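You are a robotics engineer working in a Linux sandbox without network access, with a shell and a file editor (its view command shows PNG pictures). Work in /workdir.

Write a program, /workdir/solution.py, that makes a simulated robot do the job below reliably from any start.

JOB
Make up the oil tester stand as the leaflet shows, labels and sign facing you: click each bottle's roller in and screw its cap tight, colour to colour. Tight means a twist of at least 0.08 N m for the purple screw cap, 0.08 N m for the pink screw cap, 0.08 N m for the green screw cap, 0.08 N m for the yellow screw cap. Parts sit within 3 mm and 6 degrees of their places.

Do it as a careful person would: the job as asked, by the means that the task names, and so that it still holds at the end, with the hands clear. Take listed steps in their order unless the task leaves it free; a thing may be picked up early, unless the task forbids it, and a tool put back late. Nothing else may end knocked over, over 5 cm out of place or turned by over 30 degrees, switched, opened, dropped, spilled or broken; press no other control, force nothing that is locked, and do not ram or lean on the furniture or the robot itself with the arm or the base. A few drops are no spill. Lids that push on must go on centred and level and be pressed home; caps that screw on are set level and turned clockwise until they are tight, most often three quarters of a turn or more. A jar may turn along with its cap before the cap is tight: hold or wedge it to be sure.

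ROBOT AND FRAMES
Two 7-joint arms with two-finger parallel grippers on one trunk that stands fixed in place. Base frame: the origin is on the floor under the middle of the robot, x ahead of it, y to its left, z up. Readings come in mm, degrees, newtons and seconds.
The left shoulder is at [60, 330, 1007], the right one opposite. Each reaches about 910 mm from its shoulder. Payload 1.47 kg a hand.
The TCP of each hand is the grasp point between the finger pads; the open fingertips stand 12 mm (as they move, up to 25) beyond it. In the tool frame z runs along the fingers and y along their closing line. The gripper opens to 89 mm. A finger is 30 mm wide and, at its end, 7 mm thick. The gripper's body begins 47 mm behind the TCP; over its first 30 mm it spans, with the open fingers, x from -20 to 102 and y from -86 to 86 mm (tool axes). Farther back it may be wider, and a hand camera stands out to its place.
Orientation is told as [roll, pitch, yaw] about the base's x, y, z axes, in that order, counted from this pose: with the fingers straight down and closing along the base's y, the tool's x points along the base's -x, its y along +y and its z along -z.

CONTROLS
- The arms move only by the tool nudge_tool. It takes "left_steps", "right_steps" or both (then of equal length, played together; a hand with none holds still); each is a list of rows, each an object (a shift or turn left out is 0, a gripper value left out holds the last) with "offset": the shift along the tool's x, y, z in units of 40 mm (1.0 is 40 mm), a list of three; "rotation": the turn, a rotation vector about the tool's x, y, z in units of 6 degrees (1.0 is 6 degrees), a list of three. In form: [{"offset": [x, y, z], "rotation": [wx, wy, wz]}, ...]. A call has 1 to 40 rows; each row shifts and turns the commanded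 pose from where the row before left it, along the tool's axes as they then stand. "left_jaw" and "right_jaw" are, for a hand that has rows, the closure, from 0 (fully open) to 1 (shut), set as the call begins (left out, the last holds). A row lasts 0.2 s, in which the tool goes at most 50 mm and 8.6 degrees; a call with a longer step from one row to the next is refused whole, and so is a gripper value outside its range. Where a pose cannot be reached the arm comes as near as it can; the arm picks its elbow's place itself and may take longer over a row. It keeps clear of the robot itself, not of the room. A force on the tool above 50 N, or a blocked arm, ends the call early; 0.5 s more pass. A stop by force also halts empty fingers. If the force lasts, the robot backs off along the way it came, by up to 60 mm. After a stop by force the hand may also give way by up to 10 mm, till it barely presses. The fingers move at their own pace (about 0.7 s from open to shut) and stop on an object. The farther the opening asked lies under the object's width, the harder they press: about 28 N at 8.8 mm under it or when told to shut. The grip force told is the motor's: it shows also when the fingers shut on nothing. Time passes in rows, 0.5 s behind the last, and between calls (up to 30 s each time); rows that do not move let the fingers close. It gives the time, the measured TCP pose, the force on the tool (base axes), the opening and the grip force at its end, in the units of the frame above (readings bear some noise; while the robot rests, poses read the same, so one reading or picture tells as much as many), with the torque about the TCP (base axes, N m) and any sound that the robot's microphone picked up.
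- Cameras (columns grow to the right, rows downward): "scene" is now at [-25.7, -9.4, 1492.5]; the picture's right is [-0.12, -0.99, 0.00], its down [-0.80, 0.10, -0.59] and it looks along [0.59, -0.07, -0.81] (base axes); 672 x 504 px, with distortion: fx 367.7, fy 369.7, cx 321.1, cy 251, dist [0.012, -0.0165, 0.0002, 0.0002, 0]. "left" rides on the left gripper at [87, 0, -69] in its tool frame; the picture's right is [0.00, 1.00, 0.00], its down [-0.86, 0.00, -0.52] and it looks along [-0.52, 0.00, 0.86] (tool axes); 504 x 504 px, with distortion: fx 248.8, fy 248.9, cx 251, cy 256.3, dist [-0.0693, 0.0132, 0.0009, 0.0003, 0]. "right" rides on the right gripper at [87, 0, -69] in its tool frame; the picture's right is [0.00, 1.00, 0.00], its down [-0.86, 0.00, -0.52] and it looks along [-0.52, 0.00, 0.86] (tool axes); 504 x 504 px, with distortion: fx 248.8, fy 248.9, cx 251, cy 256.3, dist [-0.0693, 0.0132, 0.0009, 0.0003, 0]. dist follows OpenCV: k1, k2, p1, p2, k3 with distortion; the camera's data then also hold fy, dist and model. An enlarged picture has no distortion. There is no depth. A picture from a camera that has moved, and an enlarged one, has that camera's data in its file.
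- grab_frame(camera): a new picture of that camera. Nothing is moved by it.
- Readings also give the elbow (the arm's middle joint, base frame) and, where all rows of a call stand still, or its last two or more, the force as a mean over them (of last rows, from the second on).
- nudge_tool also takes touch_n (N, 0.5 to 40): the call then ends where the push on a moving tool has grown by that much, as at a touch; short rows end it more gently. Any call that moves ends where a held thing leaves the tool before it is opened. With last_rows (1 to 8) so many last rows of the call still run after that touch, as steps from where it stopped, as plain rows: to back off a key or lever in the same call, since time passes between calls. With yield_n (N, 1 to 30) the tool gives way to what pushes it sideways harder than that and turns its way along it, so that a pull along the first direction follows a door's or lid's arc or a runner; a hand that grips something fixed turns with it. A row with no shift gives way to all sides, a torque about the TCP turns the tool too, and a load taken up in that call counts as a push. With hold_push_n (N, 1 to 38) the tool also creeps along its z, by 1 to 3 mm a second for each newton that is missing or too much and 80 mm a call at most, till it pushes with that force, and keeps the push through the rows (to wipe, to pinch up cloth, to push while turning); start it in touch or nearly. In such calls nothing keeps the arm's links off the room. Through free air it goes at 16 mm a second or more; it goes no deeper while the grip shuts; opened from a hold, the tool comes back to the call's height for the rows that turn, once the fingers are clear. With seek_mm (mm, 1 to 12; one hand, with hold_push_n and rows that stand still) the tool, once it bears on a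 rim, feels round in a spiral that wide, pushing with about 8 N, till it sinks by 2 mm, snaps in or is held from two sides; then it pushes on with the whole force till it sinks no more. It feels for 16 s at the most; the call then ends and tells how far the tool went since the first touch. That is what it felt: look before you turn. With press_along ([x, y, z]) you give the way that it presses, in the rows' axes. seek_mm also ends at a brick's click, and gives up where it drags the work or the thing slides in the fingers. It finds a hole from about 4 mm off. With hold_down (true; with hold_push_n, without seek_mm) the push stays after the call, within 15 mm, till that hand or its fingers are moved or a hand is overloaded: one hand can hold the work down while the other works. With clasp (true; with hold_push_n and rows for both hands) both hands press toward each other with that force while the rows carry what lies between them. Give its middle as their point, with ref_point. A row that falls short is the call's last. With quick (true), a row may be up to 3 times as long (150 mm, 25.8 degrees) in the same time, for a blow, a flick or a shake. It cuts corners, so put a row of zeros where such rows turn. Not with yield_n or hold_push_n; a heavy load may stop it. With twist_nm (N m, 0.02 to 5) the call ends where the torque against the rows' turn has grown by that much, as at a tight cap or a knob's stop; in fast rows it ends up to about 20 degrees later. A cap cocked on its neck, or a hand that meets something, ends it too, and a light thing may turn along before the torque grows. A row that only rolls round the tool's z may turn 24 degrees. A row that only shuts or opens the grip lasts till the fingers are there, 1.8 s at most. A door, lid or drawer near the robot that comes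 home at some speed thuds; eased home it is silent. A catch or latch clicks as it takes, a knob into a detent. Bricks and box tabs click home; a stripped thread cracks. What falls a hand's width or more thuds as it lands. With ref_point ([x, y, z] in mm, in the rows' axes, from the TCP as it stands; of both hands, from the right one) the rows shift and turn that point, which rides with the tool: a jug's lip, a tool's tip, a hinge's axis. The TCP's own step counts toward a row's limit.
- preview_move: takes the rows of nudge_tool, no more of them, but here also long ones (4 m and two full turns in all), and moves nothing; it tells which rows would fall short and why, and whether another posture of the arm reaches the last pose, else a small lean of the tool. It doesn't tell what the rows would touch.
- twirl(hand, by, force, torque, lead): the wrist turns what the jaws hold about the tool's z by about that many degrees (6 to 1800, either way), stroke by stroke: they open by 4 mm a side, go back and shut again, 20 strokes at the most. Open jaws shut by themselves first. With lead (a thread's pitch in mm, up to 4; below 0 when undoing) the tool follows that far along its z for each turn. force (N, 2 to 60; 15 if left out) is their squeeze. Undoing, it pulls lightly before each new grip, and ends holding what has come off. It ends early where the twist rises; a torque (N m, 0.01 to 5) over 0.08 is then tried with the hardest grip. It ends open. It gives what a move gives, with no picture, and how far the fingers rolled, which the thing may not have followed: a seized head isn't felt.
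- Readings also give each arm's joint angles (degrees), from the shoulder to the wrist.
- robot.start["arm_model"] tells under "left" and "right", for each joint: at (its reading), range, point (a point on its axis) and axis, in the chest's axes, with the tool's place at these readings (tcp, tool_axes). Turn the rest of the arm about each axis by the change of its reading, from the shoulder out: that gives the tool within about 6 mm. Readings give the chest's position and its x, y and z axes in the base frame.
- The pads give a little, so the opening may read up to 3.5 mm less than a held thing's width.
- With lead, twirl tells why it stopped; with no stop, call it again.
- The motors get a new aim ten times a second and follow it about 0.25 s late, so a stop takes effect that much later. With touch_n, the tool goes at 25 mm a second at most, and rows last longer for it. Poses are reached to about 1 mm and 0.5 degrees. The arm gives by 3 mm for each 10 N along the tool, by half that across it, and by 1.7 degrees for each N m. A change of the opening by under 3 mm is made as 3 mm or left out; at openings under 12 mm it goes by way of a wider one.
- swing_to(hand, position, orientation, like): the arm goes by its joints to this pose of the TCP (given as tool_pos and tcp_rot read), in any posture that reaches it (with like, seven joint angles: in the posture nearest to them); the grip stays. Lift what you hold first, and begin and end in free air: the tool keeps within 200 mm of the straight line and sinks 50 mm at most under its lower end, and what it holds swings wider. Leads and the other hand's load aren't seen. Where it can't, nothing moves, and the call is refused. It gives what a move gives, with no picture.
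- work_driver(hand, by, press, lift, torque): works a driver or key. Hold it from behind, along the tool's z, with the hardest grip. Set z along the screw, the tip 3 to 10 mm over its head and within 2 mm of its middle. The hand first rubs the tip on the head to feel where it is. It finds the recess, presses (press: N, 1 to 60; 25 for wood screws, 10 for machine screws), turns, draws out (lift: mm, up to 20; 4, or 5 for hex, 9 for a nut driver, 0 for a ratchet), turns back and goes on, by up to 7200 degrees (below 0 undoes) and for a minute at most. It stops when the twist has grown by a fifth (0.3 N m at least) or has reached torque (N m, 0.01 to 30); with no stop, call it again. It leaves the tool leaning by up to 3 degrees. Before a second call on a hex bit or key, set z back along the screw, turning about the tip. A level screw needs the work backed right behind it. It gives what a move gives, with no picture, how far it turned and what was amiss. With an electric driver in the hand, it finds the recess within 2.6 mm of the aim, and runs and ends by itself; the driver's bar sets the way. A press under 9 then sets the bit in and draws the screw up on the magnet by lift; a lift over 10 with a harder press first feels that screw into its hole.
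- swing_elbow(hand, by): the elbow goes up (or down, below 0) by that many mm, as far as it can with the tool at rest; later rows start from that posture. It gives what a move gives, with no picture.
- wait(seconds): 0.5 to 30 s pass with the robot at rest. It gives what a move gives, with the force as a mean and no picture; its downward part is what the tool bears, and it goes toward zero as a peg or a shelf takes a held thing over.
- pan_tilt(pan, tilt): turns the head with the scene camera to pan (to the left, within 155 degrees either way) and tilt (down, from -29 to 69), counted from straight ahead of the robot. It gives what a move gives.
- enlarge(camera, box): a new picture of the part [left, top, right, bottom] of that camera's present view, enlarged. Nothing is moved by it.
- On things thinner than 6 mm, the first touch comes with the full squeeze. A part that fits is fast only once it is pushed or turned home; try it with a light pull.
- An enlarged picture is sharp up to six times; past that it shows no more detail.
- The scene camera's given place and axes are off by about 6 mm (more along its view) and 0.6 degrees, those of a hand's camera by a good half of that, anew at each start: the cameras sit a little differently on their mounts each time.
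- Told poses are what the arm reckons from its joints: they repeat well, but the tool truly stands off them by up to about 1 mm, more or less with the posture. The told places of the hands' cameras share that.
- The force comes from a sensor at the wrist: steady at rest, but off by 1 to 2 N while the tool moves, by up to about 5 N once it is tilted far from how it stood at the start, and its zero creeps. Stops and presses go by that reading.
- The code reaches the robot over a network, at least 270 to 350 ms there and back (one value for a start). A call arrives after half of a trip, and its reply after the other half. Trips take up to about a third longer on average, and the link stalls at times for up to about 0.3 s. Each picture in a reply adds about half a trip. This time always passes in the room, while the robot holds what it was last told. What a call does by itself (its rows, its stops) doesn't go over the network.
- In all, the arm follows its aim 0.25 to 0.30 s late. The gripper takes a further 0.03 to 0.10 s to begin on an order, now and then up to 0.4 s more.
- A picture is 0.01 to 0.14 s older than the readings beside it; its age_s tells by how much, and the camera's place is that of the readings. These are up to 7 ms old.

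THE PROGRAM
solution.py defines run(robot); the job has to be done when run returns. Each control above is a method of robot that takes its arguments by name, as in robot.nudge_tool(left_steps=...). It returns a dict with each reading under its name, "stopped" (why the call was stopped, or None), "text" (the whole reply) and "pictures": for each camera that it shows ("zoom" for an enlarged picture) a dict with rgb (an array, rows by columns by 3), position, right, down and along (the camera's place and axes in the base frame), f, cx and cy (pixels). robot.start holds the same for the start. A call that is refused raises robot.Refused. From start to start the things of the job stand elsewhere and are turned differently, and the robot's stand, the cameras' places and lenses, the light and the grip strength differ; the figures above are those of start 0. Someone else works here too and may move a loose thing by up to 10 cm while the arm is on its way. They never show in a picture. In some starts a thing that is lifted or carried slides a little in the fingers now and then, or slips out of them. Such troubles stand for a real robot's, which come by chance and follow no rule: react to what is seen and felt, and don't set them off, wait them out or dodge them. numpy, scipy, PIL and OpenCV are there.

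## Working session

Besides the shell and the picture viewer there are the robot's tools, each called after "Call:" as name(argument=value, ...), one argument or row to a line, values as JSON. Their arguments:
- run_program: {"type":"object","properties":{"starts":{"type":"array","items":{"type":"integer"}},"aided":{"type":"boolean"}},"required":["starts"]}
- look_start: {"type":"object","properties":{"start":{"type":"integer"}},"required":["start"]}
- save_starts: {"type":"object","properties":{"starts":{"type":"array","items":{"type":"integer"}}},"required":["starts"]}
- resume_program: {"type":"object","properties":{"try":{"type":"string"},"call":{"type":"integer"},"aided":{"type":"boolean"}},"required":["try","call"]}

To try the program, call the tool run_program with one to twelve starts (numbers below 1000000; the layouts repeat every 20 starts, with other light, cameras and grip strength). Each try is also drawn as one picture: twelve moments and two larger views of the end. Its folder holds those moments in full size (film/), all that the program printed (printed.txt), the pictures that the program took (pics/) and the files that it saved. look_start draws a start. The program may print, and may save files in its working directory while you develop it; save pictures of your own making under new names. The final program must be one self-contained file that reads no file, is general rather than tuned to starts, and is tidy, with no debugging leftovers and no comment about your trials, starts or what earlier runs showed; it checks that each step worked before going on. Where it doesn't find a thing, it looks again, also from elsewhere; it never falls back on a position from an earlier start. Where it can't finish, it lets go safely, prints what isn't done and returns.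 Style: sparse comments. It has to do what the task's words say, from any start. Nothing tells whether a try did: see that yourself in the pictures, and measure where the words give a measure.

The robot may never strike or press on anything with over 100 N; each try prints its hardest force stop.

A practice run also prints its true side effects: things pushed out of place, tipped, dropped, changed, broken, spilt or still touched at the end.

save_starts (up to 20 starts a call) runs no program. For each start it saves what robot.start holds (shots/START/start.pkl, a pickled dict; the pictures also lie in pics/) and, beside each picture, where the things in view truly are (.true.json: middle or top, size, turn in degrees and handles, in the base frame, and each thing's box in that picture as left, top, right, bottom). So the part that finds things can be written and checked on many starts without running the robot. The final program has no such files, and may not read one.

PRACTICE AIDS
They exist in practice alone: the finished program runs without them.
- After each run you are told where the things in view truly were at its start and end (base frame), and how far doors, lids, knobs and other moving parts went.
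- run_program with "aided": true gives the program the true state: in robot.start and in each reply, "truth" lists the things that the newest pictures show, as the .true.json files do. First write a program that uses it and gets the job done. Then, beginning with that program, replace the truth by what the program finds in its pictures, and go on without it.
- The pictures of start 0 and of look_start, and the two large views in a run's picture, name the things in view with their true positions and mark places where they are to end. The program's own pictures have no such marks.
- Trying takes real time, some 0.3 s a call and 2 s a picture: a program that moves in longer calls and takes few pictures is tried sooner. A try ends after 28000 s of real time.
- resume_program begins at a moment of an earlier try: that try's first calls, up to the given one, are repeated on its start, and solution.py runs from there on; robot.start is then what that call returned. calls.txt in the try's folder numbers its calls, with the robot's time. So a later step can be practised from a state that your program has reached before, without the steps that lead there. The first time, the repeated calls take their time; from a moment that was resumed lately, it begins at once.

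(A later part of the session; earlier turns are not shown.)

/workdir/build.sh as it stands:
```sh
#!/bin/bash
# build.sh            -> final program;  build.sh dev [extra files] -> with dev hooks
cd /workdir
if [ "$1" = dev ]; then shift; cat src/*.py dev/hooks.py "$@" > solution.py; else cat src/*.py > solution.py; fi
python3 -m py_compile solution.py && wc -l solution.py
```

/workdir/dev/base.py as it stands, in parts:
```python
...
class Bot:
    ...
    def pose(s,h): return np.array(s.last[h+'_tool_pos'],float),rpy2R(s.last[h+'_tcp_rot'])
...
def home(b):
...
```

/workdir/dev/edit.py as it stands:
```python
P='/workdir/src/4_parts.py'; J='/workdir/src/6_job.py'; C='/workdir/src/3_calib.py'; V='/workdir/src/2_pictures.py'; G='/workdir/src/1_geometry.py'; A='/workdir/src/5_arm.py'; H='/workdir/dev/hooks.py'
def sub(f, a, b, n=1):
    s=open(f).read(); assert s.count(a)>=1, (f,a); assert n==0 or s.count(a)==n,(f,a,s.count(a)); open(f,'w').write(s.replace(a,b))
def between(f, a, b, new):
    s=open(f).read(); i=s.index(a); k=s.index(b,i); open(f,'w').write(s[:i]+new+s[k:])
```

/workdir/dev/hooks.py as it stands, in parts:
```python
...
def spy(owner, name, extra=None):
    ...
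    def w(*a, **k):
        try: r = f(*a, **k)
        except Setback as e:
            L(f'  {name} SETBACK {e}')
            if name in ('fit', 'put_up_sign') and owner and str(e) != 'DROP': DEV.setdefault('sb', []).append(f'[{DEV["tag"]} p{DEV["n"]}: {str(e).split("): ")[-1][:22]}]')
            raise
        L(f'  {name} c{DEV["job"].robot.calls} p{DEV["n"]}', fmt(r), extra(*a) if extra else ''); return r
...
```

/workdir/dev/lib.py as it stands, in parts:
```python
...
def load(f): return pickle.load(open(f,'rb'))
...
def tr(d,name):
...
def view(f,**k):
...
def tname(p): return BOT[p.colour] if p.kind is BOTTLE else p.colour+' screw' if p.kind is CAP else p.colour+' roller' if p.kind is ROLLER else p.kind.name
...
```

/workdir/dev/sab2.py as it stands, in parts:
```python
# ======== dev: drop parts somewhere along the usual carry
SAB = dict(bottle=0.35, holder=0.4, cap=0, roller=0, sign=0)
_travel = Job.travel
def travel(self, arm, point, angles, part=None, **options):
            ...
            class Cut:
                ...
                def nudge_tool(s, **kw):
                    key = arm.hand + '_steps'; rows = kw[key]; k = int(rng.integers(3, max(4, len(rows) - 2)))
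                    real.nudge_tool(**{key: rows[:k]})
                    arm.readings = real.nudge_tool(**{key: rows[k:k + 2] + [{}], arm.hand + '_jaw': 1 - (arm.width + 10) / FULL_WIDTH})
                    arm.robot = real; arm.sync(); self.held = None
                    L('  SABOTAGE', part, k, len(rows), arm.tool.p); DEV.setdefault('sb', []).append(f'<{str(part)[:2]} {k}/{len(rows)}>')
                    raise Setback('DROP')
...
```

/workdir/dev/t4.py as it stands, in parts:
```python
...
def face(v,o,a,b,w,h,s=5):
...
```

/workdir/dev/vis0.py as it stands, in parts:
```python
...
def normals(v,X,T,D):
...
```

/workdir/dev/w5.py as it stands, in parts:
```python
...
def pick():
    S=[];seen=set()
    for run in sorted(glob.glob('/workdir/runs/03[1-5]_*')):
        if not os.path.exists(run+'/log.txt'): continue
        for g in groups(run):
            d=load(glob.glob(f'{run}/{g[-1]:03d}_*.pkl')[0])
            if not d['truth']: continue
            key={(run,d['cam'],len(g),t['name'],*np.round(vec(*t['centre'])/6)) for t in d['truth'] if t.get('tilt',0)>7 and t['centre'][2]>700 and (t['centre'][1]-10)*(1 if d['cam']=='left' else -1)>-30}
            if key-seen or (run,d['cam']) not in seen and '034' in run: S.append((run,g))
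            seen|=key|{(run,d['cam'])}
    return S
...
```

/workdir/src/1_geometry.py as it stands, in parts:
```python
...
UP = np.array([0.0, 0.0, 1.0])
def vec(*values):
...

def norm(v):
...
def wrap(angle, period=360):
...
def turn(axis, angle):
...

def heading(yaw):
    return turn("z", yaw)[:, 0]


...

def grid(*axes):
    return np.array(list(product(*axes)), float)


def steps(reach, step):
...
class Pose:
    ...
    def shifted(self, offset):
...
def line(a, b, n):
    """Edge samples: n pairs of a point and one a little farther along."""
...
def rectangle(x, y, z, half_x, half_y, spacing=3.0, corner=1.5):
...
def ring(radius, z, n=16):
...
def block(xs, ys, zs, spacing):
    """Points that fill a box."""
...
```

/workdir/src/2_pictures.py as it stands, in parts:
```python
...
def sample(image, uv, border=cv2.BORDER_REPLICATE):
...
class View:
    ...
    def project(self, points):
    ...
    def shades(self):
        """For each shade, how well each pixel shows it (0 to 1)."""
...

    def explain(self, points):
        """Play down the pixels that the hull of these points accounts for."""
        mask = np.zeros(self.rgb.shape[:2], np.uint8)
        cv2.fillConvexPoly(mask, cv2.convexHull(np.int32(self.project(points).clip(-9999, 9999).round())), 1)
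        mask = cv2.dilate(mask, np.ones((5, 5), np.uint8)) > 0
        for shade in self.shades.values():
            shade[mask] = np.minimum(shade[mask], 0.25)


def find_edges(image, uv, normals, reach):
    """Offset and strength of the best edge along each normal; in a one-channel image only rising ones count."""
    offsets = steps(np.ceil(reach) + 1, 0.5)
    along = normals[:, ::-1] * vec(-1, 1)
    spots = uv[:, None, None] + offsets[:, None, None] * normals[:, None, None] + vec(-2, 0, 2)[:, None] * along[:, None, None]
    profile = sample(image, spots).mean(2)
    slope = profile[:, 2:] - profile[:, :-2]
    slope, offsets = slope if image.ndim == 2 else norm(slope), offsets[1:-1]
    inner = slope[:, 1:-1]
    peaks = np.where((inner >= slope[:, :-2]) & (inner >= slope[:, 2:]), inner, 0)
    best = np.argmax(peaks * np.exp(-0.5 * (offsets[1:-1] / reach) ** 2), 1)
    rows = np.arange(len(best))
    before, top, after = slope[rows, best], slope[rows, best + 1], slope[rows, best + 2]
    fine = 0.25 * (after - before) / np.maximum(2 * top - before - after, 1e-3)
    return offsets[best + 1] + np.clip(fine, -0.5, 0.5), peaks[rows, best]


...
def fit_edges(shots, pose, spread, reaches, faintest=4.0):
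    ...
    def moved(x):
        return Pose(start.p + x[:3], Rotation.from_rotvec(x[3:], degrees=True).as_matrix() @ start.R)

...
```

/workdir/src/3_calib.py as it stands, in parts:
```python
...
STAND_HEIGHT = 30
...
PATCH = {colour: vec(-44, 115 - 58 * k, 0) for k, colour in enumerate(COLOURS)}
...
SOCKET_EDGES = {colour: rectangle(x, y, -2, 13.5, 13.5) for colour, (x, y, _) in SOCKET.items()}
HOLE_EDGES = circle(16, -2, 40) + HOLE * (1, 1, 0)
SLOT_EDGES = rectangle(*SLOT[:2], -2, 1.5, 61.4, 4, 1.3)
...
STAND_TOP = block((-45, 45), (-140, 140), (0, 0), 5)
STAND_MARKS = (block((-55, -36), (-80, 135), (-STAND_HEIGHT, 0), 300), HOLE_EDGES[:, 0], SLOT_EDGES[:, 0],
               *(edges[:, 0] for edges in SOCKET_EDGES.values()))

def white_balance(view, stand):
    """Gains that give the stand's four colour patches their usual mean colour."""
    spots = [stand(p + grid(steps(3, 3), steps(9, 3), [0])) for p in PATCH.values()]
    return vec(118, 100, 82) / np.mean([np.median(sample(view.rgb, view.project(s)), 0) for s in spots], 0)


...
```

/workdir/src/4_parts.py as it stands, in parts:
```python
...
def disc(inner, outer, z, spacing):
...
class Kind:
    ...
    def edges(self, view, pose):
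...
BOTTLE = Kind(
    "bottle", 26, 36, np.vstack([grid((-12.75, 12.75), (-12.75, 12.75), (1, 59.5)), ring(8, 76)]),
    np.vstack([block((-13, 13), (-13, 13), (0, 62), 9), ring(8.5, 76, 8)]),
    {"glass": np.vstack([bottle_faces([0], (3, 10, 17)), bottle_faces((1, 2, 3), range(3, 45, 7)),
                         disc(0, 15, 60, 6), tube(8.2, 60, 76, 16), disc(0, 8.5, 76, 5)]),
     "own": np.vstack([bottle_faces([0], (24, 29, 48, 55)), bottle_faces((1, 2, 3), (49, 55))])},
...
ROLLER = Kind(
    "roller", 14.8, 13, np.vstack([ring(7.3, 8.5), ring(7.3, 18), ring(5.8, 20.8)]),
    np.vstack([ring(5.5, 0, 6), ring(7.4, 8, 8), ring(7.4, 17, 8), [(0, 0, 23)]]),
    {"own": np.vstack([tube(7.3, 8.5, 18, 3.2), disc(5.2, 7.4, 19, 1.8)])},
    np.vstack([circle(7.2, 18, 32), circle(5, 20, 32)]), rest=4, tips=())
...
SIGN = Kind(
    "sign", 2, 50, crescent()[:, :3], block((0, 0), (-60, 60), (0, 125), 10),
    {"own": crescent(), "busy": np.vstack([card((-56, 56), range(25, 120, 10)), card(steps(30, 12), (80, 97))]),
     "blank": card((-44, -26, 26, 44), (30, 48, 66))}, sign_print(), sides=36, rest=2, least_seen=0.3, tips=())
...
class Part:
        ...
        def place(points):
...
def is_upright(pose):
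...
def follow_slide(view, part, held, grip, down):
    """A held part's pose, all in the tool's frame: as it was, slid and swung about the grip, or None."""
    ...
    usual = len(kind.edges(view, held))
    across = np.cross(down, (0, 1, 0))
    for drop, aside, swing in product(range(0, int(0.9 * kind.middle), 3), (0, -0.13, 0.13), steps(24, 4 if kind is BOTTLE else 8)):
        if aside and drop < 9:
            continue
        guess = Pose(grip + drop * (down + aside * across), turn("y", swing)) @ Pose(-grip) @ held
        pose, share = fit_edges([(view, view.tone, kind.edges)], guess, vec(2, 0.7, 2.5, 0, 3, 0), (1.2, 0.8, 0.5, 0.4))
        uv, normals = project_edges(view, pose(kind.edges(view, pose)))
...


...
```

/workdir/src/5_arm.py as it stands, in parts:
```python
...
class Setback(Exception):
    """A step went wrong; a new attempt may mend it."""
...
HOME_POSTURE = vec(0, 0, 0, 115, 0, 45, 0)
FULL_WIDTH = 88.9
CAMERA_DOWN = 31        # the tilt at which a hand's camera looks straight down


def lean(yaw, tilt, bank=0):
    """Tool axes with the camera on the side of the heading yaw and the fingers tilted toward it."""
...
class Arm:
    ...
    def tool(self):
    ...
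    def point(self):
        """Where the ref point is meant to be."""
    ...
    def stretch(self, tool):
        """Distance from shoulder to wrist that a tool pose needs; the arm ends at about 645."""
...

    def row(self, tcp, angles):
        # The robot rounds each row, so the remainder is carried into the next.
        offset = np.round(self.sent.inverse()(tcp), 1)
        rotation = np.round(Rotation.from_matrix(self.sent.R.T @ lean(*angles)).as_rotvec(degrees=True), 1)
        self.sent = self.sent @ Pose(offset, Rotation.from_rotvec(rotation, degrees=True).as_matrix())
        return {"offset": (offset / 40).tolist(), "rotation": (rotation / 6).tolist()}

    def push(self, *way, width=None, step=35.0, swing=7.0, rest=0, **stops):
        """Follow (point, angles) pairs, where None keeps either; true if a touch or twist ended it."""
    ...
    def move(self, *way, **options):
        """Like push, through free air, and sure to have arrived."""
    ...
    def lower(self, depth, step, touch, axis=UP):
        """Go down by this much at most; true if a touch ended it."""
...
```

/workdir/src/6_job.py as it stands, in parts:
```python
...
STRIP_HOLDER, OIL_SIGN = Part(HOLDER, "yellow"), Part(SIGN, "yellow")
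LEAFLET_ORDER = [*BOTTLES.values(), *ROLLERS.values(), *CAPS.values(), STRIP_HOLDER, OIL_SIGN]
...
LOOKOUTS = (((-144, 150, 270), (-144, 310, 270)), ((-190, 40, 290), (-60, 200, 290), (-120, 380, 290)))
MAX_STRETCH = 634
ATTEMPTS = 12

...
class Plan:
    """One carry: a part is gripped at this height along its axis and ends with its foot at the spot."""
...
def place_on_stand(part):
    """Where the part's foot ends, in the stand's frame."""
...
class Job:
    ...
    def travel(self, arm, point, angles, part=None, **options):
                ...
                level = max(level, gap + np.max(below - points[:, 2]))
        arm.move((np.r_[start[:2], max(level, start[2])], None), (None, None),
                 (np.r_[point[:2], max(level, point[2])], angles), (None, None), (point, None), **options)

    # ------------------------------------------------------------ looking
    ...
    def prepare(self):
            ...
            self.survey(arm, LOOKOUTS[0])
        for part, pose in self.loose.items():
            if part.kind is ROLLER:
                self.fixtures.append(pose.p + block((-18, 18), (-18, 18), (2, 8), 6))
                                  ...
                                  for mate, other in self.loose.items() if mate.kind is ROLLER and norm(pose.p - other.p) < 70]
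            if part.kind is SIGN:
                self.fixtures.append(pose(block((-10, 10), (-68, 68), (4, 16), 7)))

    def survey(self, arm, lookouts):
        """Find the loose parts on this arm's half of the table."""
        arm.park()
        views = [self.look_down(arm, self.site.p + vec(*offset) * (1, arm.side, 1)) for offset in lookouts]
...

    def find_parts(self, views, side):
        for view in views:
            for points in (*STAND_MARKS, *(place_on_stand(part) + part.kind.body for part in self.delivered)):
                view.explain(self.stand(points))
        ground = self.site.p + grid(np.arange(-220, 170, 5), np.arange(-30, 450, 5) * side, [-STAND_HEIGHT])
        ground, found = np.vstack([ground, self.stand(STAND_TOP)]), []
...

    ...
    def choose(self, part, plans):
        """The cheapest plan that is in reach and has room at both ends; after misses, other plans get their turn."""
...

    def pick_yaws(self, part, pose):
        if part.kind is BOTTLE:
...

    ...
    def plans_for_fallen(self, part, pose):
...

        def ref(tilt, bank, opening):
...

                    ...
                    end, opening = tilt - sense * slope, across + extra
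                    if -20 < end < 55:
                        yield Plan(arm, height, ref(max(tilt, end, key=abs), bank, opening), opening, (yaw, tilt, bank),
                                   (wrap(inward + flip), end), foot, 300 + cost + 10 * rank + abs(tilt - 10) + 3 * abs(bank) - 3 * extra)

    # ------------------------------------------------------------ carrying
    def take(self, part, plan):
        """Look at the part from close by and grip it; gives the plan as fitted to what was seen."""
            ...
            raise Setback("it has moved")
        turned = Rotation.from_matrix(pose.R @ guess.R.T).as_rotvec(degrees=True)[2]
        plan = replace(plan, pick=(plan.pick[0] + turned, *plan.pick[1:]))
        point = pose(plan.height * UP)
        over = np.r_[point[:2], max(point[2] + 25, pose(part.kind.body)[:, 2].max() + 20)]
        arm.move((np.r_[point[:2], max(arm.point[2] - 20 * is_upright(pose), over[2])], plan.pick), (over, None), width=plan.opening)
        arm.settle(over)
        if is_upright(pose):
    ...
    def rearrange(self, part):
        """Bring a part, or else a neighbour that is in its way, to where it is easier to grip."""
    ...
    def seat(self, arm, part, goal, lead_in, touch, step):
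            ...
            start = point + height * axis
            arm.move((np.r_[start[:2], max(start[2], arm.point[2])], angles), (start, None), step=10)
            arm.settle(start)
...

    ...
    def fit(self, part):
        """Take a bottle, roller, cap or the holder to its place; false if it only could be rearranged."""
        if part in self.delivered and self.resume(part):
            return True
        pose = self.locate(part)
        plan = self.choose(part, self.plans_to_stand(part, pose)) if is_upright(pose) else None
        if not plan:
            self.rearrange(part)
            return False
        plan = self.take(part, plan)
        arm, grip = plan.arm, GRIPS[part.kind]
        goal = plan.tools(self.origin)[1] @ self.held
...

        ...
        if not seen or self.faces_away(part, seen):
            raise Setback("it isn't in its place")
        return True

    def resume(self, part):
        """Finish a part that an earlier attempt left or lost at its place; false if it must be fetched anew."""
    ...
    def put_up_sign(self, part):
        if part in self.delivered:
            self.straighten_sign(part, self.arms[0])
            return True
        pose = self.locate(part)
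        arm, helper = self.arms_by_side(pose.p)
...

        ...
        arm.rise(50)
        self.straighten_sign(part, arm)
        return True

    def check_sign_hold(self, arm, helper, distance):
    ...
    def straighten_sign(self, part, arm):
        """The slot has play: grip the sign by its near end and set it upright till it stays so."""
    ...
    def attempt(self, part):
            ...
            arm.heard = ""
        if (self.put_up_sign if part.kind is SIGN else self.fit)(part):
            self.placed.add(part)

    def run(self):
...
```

```bash
cd /workdir/dev; sed -i "s#glob.glob('/workdir/runs/03\[1-5\]_\*')#glob.glob('/workdir/runs/03[1-58]_*')+glob.glob('/workdir/runs/04[25]_*')#" w5.py; (time OMP_NUM_THREADS=1 python3 w5.py) > /tmp/w5_old.txt 2>&1; python3 - <<'E'
from edit import *
sub(V,'''    def explain(self, points):
        """Play down the pixels that the hull of these points accounts for."""''','''    def explain(self, points, shades=None, level=0.25):
        """Play down the pixels that the hull of these points accounts for, in all shades or the given ones."""''')
sub(V,'''        for shade in self.shades.values():
            shade[mask] = np.minimum(shade[mask], 0.25)''','''        for shade in map(self.shades.get, shades or self.shades):
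            shade[mask] = np.minimum(shade[mask], level)''')
between(C,"STAND_MARKS =","\n\n\ndef white_balance",'''# What on the bare stand has the shades of a part: patches, name plates, hollows.
STAND_MARKS = (*((p + block((-6, 6), (-15, 15), (0, 0), 30), [colour]) for colour, p in PATCH.items()),
               *((p + block((-11, -11), (-22, 22), (-STAND_HEIGHT, 0), 50), [colour, "busy"]) for colour, p in PATCH.items()),
               *((edges[:, 0], ["glass"]) for edges in (HOLE_EDGES, SLOT_EDGES, *SOCKET_EDGES.values())))''')
sub(J,'''            for points in (*STAND_MARKS, *(place_on_stand(part) + part.kind.body for part in self.delivered)):
                view.explain(self.stand(points))
''','''            for points, shades in STAND_MARKS:
                view.explain(self.stand(points), shades, 0.5)
            for part in self.delivered:
                view.explain(self.stand(place_on_stand(part) + part.kind.body))
''')
E
cat /tmp/w5_old.txt
```

```text
183 surveys
time [4.54 8.82]
bottle up 103 score [0.58 0.75 0.82] err [1.1 2.2 8.9]
bottle flat 95 score [0.   0.69 0.88] err [  2.9   6.3 999. ]
bottle lean 26 score [0.65 0.71 0.88] err [2.85 3.8  4.2 ]
bottle absent max 0.83
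roller up 267 score [0.48 0.77 0.86] err [1.2  1.64 8.  ]
roller flat 4 score [0.   0.14 0.62] err [  6.9  701.67 999.  ]
roller absent max 0.43
cap up 287 score [0.77 0.92 0.97] err [1.1 1.9 7.7]
cap flat 17 score [0.87 0.95 0.99] err [1.4 2.2 2.4]
cap absent max 0.71
holder up 70 score [0.7  0.79 0.84] err [1.3  2.36 3.7 ]
holder flat 33 score [0.   0.74 0.9 ] err [  2.   6. 999.]
holder lean 5 score [0.74 0.74 0.75] err [ 8.6  11.36 13.2 ]
holder absent max 0.78
sign up 76 score [0.76 0.84 0.92] err [ 1.5  2.6 10.1]
sign lean 6 score [0. 0. 0.] err [999. 999. 999.]
sign absent max 0.8
031_start13 168 sign True 104 [789, 255, 765] 0.0 999 None
031_start16 159 sign True 104 [788, 256, 765] 0.0 999 None
/031_start2 163 sign True 104 [789, 255, 765] 0.0 999 None
/031_start2 168 sign True 104 [789, 255, 765] 0.0 999 None
/031_start8 177 sign True 104 [789, 251, 765] 0.0 999 None
/031_start8 182 sign True 104 [789, 251, 765] 0.0 999 None
/032_start2 84 green bottle True 0 [739, 219, 787] 0.73 8.9 0
/032_start2 84 sign True 0 [809, 255, 813] 0.76 10.1 0
/032_start2 84 purple roller True 0 [602, 225, 764] 0.61 8.0 0
/032_start2 84 yellow roller True 0 [602, 280, 764] 0.48 7.9 0
/032_start2 139 purple bottle False 90 [805, 48, 762] 0.63 26.4 90
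/032_start2 139 green bottle False 0 [739, 220, 787] 0.71 191.8 46
/032_start2 139 purple roller True 90 [811, 7, 762] 0.0 999 None
/032_start2 146 purple bottle False 90 [805, 48, 762] 0.83 33.6 38
/032_start2 146 purple roller True 90 [811, 7, 762] 0.78 5.9 0
/032_start2 153 purple bottle False 90 [805, 48, 762] 0.83 34.0 38
/032_start2 153 purple roller True 90 [811, 7, 762] 0.76 5.8 0
/032_start2 180 purple bottle True 90 [805, 48, 762] 0.77 68.8 52
/032_start2 180 purple roller True 90 [811, 7, 762] 0.48 7.9 0
035_start42 29 holder True 101 [871, -246, 757] 0.74 8.6 90
035_start42 32 holder True 101 [871, -246, 757] 0.74 8.6 90
035_start42 133 holder True 100 [873, -246, 757] 0.75 8.6 90
035_start44 27 sign False 0 [810, 255, 813] 0.8 47.0 0
035_start44 428 holder True 90 [604, 43, 764] 0.59 40.1 42
035_start46 105 green bottle False 67 [737, 190, 775] 0.65 65.0 46
035_start46 228 holder True 101 [872, -244, 757] 0.8 13.2 68
042_start58 65 yellow bottle True 90 [627, 99, 762] 0.92 9.3 90
042_start60 40 purple bottle True 90 [643, -42, 762] 0.9 8.4 90
042_start61 32 purple bottle True 0 [628, -84, 787] 0.58 1.5 0
042_start61 133 holder True 90 [954, -296, 755] 0.78 25.5 62
042_start61 142 holder True 90 [954, -296, 755] 0.0 999 None
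045_start77 23 purple bottle True 90 [695, 107, 792] 0.0 999 None
045_start77 29 purple bottle True 90 [695, 107, 792] 0.0 999 None
045_start78 37 green bottle True 90 [725, 200, 762] 0.65 9.2 100
045_start78 43 green bottle True 90 [647, 5, 762] 0.89 8.1 82
045_start80 31 pink bottle True 90 [706, 49, 792] 0.68 22.6 32
045_start83 29 pink bottle True 90 [723, -51, 792] 0.51 27.7 44
045_start83 29 pink cap False 0 [665, 220, 766] 0.71 251.6 90

real	5m43.834s
user	10m9.321s
sys	0m41.448s
```

```bash
cd /workdir/dev; (time OMP_NUM_THREADS=1 python3 w5.py) > /tmp/w5_new.txt 2>&1; diff /tmp/w5_old.txt /tmp/w5_new.txt
```

```text
2c2
< time [4.54 8.82]
---
> time [4.73 8.67]
4c4
< bottle flat 95 score [0.   0.69 0.88] err [  2.9   6.3 999. ]
---
> bottle flat 95 score [0.46 0.71 0.88] err [ 2.8   5.18 68.8 ]
30,31c30
< /032_start2 139 purple bottle False 90 [805, 48, 762] 0.63 26.4 90
< /032_start2 139 green bottle False 0 [739, 220, 787] 0.71 191.8 46
---
> /032_start2 139 purple bottle False 90 [805, 48, 762] 0.64 42.6 42
51,52d49
< 045_start77 23 purple bottle True 90 [695, 107, 792] 0.0 999 None
< 045_start77 29 purple bottle True 90 [695, 107, 792] 0.0 999 None
55,56c52
< 045_start80 31 pink bottle True 90 [706, 49, 792] 0.68 22.6 32
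< 045_start83 29 pink bottle True 90 [723, -51, 792] 0.51 27.7 44
---
> 045_start83 29 pink bottle True 90 [723, -51, 792] 0.46 26.3 76
59,61c55,57
< real	5m43.834s
< user	10m9.321s
< sys	0m41.448s
---
> real	5m48.320s
> user	10m23.061s
> sys	0m40.867s
```

```bash
cd /workdir/dev; python3 - <<'E'
from edit import *
sub(J,'''        """Take a bottle, roller, cap or the holder to its place; false if it only could be rearranged."""
        if part in self.delivered and self.resume(part):
            return True
''','''        """Take a bottle, roller, cap or the holder to its place."""
        if part in self.delivered and self.resume(part):
            return
''')
sub(J,'''            self.rearrange(part)
            return False
        plan = self.take(part, plan)
        arm, grip''','''            self.rearrange(part)
            raise Setback("there is no room to grip it or set it in")
        plan = self.take(part, plan)
        arm, grip''')
sub(J,'''            raise Setback("it isn't in its place")
        return True
''','''            raise Setback("it isn't in its place")
''')
sub(J,'''            self.straighten_sign(part, self.arms[0])
            return True
''','''            self.straighten_sign(part, self.arms[0])
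            return
''')
sub(J,'''        self.straighten_sign(part, arm)
        return True
''','''        self.straighten_sign(part, arm)
''')
sub(J,'''        if (self.put_up_sign if part.kind is SIGN else self.fit)(part):
            self.placed.add(part)
''','''        if part.kind is SIGN:
            self.put_up_sign(part)
        else:
            self.fit(part)
        self.placed.add(part)
''')
sub(H,"str(e) != 'DROP'","str(e) != 'DROP' and 'no room' not in str(e)")
E
python3 - <<'E'
from lib import *
from collections import Counter
n=0
for run in sorted(glob.glob('/workdir/runs/03[1-58]_*')+glob.glob('/workdir/runs/04[25]_*')):
    first={}; done=set(); out=[]
    fs=sorted(glob.glob(run+'/*.pkl'))
    if len(fs)<50: continue
    n+=1
    for f in fs:
        d=load(f)
        for p in LEAFLET_ORDER:
            t=tr(d,tname(p))
            if not t or p in done: continue
            c=vec(*t['centre']); first.setdefault(p,c)
            if norm(c-first[p])>8:
                done.add(p)
                if abs(c[2]-first[p][2])<6 and t['tilt']<3 and norm(c-first[p])>25: out.append(f"{p}@{f.split('/')[-1][4:-4]} {int(norm(c-first[p]))}")
    if out: print(run[-11:],out)
print(n)
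E
```

```text
/031_start9 ['green cap@yellow-bottle_survey 32']
/033_start0 ['pink cap@pink-cap_survey 83']
034_start24 ['purple cap@purple-cap_survey 70']
034_start27 ['pink cap@pink-cap_survey 93']
034_start31 ['green cap@green-cap_survey 92']
034_start33 ['green cap@green-cap_survey 54']
035_start40 ['yellow bottle@yellow-bottle_survey 365', 'yellow cap@green-roller_survey 126']
035_start41 ['holder@purple-bottle_survey 243']
035_start43 ['yellow bottle@green-bottle_survey 229']
035_start44 ['green bottle@purple-bottle_survey 54', 'pink bottle@pink-bottle_survey 331']
035_start47 ['yellow bottle@green-bottle_survey 230', 'green cap@green-bottle_survey 274', 'pink cap@green-bottle_survey 303']
038_start51 ['purple cap@pink-bottle_survey 32']
038_start54 ['green cap@green-cap_survey 64']
038_start56 ['purple cap@purple-cap_survey 99']
042_start59 ['purple cap@purple-cap_survey 82']
042_start60 ['yellow cap@purple-bottle_survey 31']
042_start63 ['green cap@green-cap_survey 60']
045_start76 ['pink bottle@pink-bottle_survey 74', 'holder@holder_survey 100']
045_start77 ['holder@holder_survey 47']
045_start80 ['green bottle@green-bottle_survey 160', 'yellow bottle@yellow-bottle_survey 100']
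045_start82 ['pink bottle@pink-bottle_survey 26', 'green cap@yellow-bottle_survey 80']
54
```

```bash
cd /workdir; ./build.sh; python3 -m pyflakes solution.py 2>&1 | head; awk 'length>120' solution.py | wc -l;  awk 'length>130{print NR": "length}' solution.py | paste -sd' '; python3 - <<'E'
import ast,re,collections
src=open('solution.py').read(); t=ast.parse(src)
names=collections.Counter(re.findall(r'[A-Za-z_]\w*',re.sub(r'#.*','',src)))
defs=set()
for n in ast.walk(t):
    if isinstance(n,(ast.FunctionDef,ast.ClassDef)): defs.add(n.name)
    if isinstance(n,ast.Name) and isinstance(n.ctx,ast.Store): defs.add(n.id)
    if isinstance(n,ast.Attribute) and isinstance(n.ctx,ast.Store): defs.add(n.attr)
    if isinstance(n,ast.alias): defs.add(n.asname or n.name)
print([d for d in defs if names[d]<2])
for f in ast.walk(t):
    if isinstance(f,ast.FunctionDef):
        st={n.id for n in ast.walk(f) if isinstance(n,ast.Name) and isinstance(n.ctx,ast.Store)}|{a.arg for a in f.args.args}
        ld={n.id for n in ast.walk(f) if isinstance(n,ast.Name) and isinstance(n.ctx,ast.Load)}
        if st-ld-{'_','self'}: print(f.name,st-ld)
E
which black yapf autopep8 ruff; awk 'length>120{print FILENAME":"FNR": "$0}' src/*.py
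```

```text
1546 solution.py
python3.13: No module named pyflakes
20
372: 134 508: 143 582: 132 1087: 135 1159: 137 1181: 133
['__str__', '__call__', '__matmul__']
src/2_pictures.py:50:         small = cv2.resize(np.uint8(np.clip(value, 0.02, 1) * 255), None, fx=0.25, fy=0.25, interpolation=cv2.INTER_AREA)
src/2_pictures.py:84:     spots = uv[:, None, None] + offsets[:, None, None] * normals[:, None, None] + vec(-2, 0, 2)[:, None] * along[:, None, None]
src/3_calib.py:53:                *((p + block((-11, -11), (-22, 22), (-STAND_HEIGHT, 0), 50), [colour, "busy"]) for colour, p in PATCH.items()),
src/4_parts.py:34:     frames = [rectangle(0, 0, 0, 60, 62.5, 4, 3), rectangle(0, 0, 0, 55.2, 57.7, 4, 4), rectangle(0, 0, 0, 56.8, 59.3, 4, 4)[:, ::-1]]
src/4_parts.py:72:     np.vstack([SHOULDER_EDGES, circle(7.9, 76, 32), circle(6.3, 76, 24), line((13, -10, 45), (13, 10, 45), 10)]), sides=24)
src/4_parts.py:85:     {"own": np.vstack([tube(15, 0, 50, 7), disc(11, 15, 50, 3)]), "busy": np.vstack([tube(7, 56, 77, 7), disc(0, 8, 75, 4)])},
src/4_parts.py:153:             yaws, tips, rolls = (Rotation.from_rotvec(2 * stride * np.outer(moves[:, 2 + k], axis), degrees=True).as_matrix()
src/4_parts.py:157:             spots = pose(kind.middle * UP) + np.c_[stride * moves[:, :2], lifts - lifts[0]] - kind.middle * turns[:, :, 2]
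src/4_parts.py:170:         turns = np.array([turn("ZYZ", (yaw, tip, roll)) for yaw in range(0, 360, 20) for roll in range(0, 360, 90 if kind is BOTTLE else 360)])
src/4_parts.py:178:     shades = [cv2.GaussianBlur(np.maximum(view.shades[part.colour], view.shades["glass"] * (kind is BOTTLE)), (0, 0), view.f / 80)
src/4_parts.py:244:     for drop, aside, swing in product(range(0, int(0.9 * kind.middle), 3), (0, -0.13, 0.13), steps(24, 4 if kind is BOTTLE else 8)):
src/5_arm.py:190:             self.push((np.r_[self.point[:2], max(self.point[2], self.home[2] - 60)], None), (self.home, (0, 15)), rest=1)
src/6_job.py:176:                                   for mate, other in self.loose.items() if mate.kind is ROLLER and norm(pose.p - other.p) < 70]
src/6_job.py:251:             face, flank = (sample(view.rgb, view.project(p)).mean() for p in (end(ring(4, 0)), end(17 * UP) + ring(4, 11)))
src/6_job.py:265:             if all(plan.arm.stretch(t) < MAX_STRETCH and plan.arm.stretch(t.shifted(50 * UP)) < MAX_STRETCH + 8 for t in (start, end)):
src/6_job.py:308:                 cost += 3 * abs(wanted - end) + abs(yaw) / 3 + tilt + 500 * (arm.side * (pose.p - self.stand.p)[1] < -100)
src/6_job.py:337:                                    (wrap(inward + flip), end), foot, 300 + cost + 10 * rank + abs(tilt - 10) + 3 * abs(bank) - 3 * extra)
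src/6_job.py:359:         arm.move((np.r_[point[:2], max(arm.point[2] - 20 * is_upright(pose), over[2])], plan.pick), (over, None), width=plan.opening)
src/6_job.py:419:                 plan = self.choose(other, (self.plans_aside if is_upright(pose) else self.plans_for_fallen)(other, pose))
src/6_job.py:637:             helper.move((self.stand((-177, -distance * arm.side, 131)), (self.stand.yaw + 35 * arm.side, 55)), width=FULL_WIDTH)which: no black in (/usr/local/sbin:/usr/local/bin:/usr/sbin:/usr/bin:/sbin:/bin)
which: no yapf in (/usr/local/sbin:/usr/local/bin:/usr/sbin:/usr/bin:/sbin:/bin)
which: no autopep8 in (/usr/local/sbin:/usr/local/bin:/usr/sbin:/usr/bin:/sbin:/bin)
which: no ruff in (/usr/local/sbin:/usr/local/bin:/usr/sbin:/usr/bin:/sbin:/bin)
```

```bash
cd /workdir/dev; python3 - <<'E'
from edit import *
sub(V,'''        small = cv2.resize(np.uint8(np.clip(value, 0.02, 1) * 255), None, fx=0.25, fy=0.25, interpolation=cv2.INTER_AREA)
''','''        small = cv2.resize(np.uint8(value.clip(0.02, 1) * 255), None, fx=0.25, fy=0.25, interpolation=cv2.INTER_AREA)
''')
sub(V,'''    along = normals[:, ::-1] * vec(-1, 1)
    spots = uv[:, None, None] + offsets[:, None, None] * normals[:, None, None] + vec(-2, 0, 2)[:, None] * along[:, None, None]
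''','''    uv, normals = uv[:, None, None], normals[:, None, None]
    spots = uv + offsets[:, None, None] * normals + vec(-2, 0, 2)[:, None] * normals[..., ::-1] * vec(-1, 1)
''')
between(C,"# What on the bare stand","\n\n\ndef white_balance",'''NAME_PLATE = block((-11, -11), (-22, 22), (-STAND_HEIGHT, 0), 50)
# What has the shades of a part on the bare stand.
STAND_MARKS = (*((p + block((-6, 6), (-15, 15), (0, 0), 30), [colour]) for colour, p in PATCH.items()),
               *((p + NAME_PLATE, [colour, "busy"]) for colour, p in PATCH.items()),
               *((edges[:, 0], ["glass"]) for edges in (HOLE_EDGES, SLOT_EDGES, *SOCKET_EDGES.values())))''')
sub(P,'''rectangle(0, 0, 0, 55.2, 57.7, 4, 4), rectangle(0, 0, 0, 56.8''','''rectangle(0, 0, 0, 55.2, 57.7, 4, 4),
              rectangle(0, 0, 0, 56.8''')
sub(P,'''line((13, -10, 45), (13, 10, 45), 10)]), sides=24)''','''line((13, -10, 45), (13, 10, 45), 10)]),
    sides=24)''')
sub(P,'''disc(11, 15, 50, 3)]), "busy"''','''disc(11, 15, 50, 3)]),
     "busy"''')
sub(P,'''            yaws, tips, rolls = (Rotation.from_rotvec(2 * stride * np.outer(moves[:, 2 + k], axis), degrees=True).as_matrix()
                                 for k, axis in enumerate((UP, hinge, 2 * UP)))
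''','''            yaws, tips, rolls = (spin(2 * stride * np.outer(moves[:, 2 + k], axis))
                                 for k, axis in enumerate((UP, hinge, 2 * UP)))
''')
sub(G,'''def heading(yaw):''','''def spin(rotation_vector):
    return Rotation.from_rotvec(rotation_vector, degrees=True).as_matrix()


def spin_of(R):
    return Rotation.from_matrix(R).as_rotvec(degrees=True)


def heading(yaw):''')
sub(V,"Rotation.from_rotvec(x[3:], degrees=True).as_matrix() @ start.R","spin(x[3:]) @ start.R")
sub(A,"np.round(Rotation.from_matrix(self.sent.R.T @ lean(*angles)).as_rotvec(degrees=True), 1)","np.round(spin_of(self.sent.R.T @ lean(*angles)), 1)")
sub(A,"Pose(offset, Rotation.from_rotvec(rotation, degrees=True).as_matrix())","Pose(offset, spin(rotation))")
sub(J,'''        turned = Rotation.from_matrix(pose.R @ guess.R.T).as_rotvec(degrees=True)[2]
        plan = replace(plan, pick=(plan.pick[0] + turned, *plan.pick[1:]))
''','''        plan = replace(plan, pick=(plan.pick[0] + spin_of(pose.R @ guess.R.T)[2], *plan.pick[1:]))
''')
sub(P,'''            spots = pose(kind.middle * UP) + np.c_[stride * moves[:, :2], lifts - lifts[0]] - kind.middle * turns[:, :, 2]
''','''            middles = pose(kind.middle * UP) + np.c_[stride * moves[:, :2], lifts - lifts[0]]
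            spots = middles - kind.middle * turns[:, :, 2]
''')
sub(P,'''        turns = np.array([turn("ZYZ", (yaw, tip, roll)) for yaw in range(0, 360, 20) for roll in range(0, 360, 90 if kind is BOTTLE else 360)])
''','''        turns = turn("ZYZ", grid(range(0, 360, 20), [tip], (0, 90, 180, 270) if kind is BOTTLE else [0]))
''')
sub(P,'''    shades = [cv2.GaussianBlur(np.maximum(view.shades[part.colour], view.shades["glass"] * (kind is BOTTLE)), (0, 0), view.f / 80)
              for view in views]
''','''    shades = [np.maximum(view.shades[part.colour], view.shades["glass"] * (kind is BOTTLE)) for view in views]
    shades = [cv2.GaussianBlur(shade, (0, 0), view.f / 80) for view, shade in zip(views, shades)]
''')
sub(P,'''    across = np.cross(down, (0, 1, 0))
    for drop, aside, swing in product(range(0, int(0.9 * kind.middle), 3), (0, -0.13, 0.13), steps(24, 4 if kind is BOTTLE else 8)):
        if aside and drop < 9:
            continue
        guess = Pose(grip + drop * (down + aside * across), turn("y", swing)) @ Pose(-grip) @ held
''','''    slides = [drop * turn("y", slant) @ down for drop in range(0, int(0.9 * kind.middle), 3)
              for slant in ((0, -7.5, 7.5) if drop > 6 else [0])]
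    for slide, swing in product(slides, steps(24, 4 if kind is BOTTLE else 8)):
        guess = Pose(grip + slide, turn("y", swing)) @ Pose(-grip) @ held
''')
sub(A,'''            self.push((np.r_[self.point[:2], max(self.point[2], self.home[2] - 60)], None), (self.home, (0, 15)), rest=1)
''','''            self.push((raised(self.point, self.home[2] - 60), None), (self.home, (0, 15)), rest=1)
''')
sub(G,'''def grid(*axes):''','''def raised(point, level):
    """The point, lifted to this level if it lies lower."""
    return np.r_[point[:2], max(point[2], level)]


def grid(*axes):''')
sub(J,'''        arm.move((np.r_[start[:2], max(level, start[2])], None), (None, None),
                 (np.r_[point[:2], max(level, point[2])], angles), (None, None), (point, None), **options)
''','''        pause = None, None
        arm.move((raised(start, level), None), pause, (raised(point, level), angles), pause, (point, None), **options)
''')
sub(J,'''        over = np.r_[point[:2], max(point[2] + 25, pose(part.kind.body)[:, 2].max() + 20)]
        arm.move((np.r_[point[:2], max(arm.point[2] - 20 * is_upright(pose), over[2])], plan.pick), (over, None), width=plan.opening)
''','''        over = raised(point + 25 * UP, pose(part.kind.body)[:, 2].max() + 20)
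        arm.move((raised(over, arm.point[2] - 20 * is_upright(pose)), plan.pick), (over, None), width=plan.opening)
''')
sub(J,"arm.move((np.r_[start[:2], max(start[2], arm.point[2])], angles), (start, None), step=10)","arm.move((raised(start, arm.point[2]), angles), (start, None), step=10)")
between(J,"        for part, pose in self.loose.items():\n            if part.kind is ROLLER:","    def survey(",'''        self.note_racks()

    def note_racks(self):
        rollers = [pose.p for part, pose in self.loose.items() if part.kind is ROLLER]
        for one, other in product(rollers, rollers):
            if norm(one - other) < 70:
                self.fixtures.append((one + other) / 2 + block((-18, 18), (-18, 18), (2, 8), 6))
        if OIL_SIGN in self.loose:
            self.fixtures.append(self.loose[OIL_SIGN](block((-10, 10), (-68, 68), (4, 16), 7)))

''')
sub(J,'''            face, flank = (sample(view.rgb, view.project(p)).mean() for p in (end(ring(4, 0)), end(17 * UP) + ring(4, 11)))
            brightness.append(face / flank)
''','''            face, flank = (sample(view.rgb, view.project(p)) for p in (end(ring(4, 0)), end(17 * UP) + ring(4, 11)))
            brightness.append(face.mean() / flank.mean())
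''')
sub(J,'''            if all(plan.arm.stretch(t) < MAX_STRETCH and plan.arm.stretch(t.shifted(50 * UP)) < MAX_STRETCH + 8 for t in (start, end)):
''','''            if plan.arm.can_work_at(start) and plan.arm.can_work_at(end):
''')
sub(A,'''    def row(self, tcp, angles):''','''    def can_work_at(self, tool):
        return self.stretch(tool) < MAX_STRETCH and self.stretch(tool.shifted(50 * UP)) < MAX_STRETCH + 8

    def row(self, tcp, angles):''')
sub(J,"MAX_STRETCH = 634\n","")
sub(A,"FULL_WIDTH = 88.9\n","FULL_WIDTH = 88.9\nMAX_STRETCH = 634\n")
sub(J,"500 * (arm.side * (pose.p - self.stand.p)[1] < -100)","self.crossing(arm, pose)",3)
sub(J,'''    def pick_yaws(self, part, pose):''','''    def crossing(self, arm, pose):
        """The cost of reaching over to the other arm's side."""
        return 500 * (arm.side * (pose.p - self.stand.p)[1] < -100)

    def pick_yaws(self, part, pose):''')
sub(J,'''                    if -20 < end < 55:
                        yield Plan(arm, height, ref(max(tilt, end, key=abs), bank, opening), opening, (yaw, tilt, bank),
                                   (wrap(inward + flip), end), foot, 300 + cost + 10 * rank + abs(tilt - 10) + 3 * abs(bank) - 3 * extra)
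''','''                    effort = 300 + 10 * rank + abs(tilt - 10) + 3 * abs(bank) - 3 * extra
                    if -20 < end < 55:
                        yield Plan(arm, height, ref(max(tilt, end, key=abs), bank, opening), opening, (yaw, tilt, bank),
                                   (wrap(inward + flip), end), foot, cost + effort)
''')
sub(J,'''                plan = self.choose(other, (self.plans_aside if is_upright(pose) else self.plans_for_fallen)(other, pose))
''','''                plans = self.plans_aside if is_upright(pose) else self.plans_for_fallen
                plan = self.choose(other, plans(other, pose))
''')
sub(J,'''        try:
            helper.move((self.stand((-177, -distance * arm.side, 131)), (self.stand.yaw + 35 * arm.side, 55)), width=FULL_WIDTH)
''','''        lookout = self.stand((-177, -distance * arm.side, 131)), (self.stand.yaw + 35 * arm.side, 55)
        try:
            helper.move(lookout, width=FULL_WIDTH)
''')
E
cd ..; ./build.sh; awk 'length>120{print FILENAME":"FNR": "$0}' src/*.py; grep -n "place_on_stand\|def plans_aside" -A0 src/6_job.py | wc -l; sed -n '/def plans_aside/,/def plans_for_fallen/p' src/6_job.py
```

```text
1574 solution.py
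15
    def plans_aside(self, part, pose):
        """Carry a standing part to a free spot, a bottle with its label turned toward the robot."""
        grip = GRIPS[part.kind]
        for arm, tilt, yaw in product(self.arms, (15, 31, 43), self.pick_yaws(part, pose)):
            wanted = wrap(yaw - pose.yaw) if part.kind is BOTTLE else 0
            for (spot, cost), end in product(self.free_spots(part, arm), {0, wanted, np.clip(wanted, -90, 90)}):
                cost += 3 * abs(wanted - end) + abs(yaw) / 3 + tilt + self.crossing(arm, pose)
                if abs(end) < 110:
                    yield Plan(arm, grip.height, grip.ref, grip.opening, (yaw, tilt), (end, tilt), spot, cost)

    def plans_for_fallen(self, part, pose):
```

```bash
cd /workdir; sed -i 's/k = int(rng.integers(3, max(4, len(rows) - 2)))/k = int(rng.integers(len(rows) \/\/ 2, len(rows) - 3))/; s/bottle=0.35, holder=0.4/bottle=0.5, holder=0.6/' dev/sab2.py; ./build.sh dev dev/sab2.py
```

```text
1669 solution.py
```

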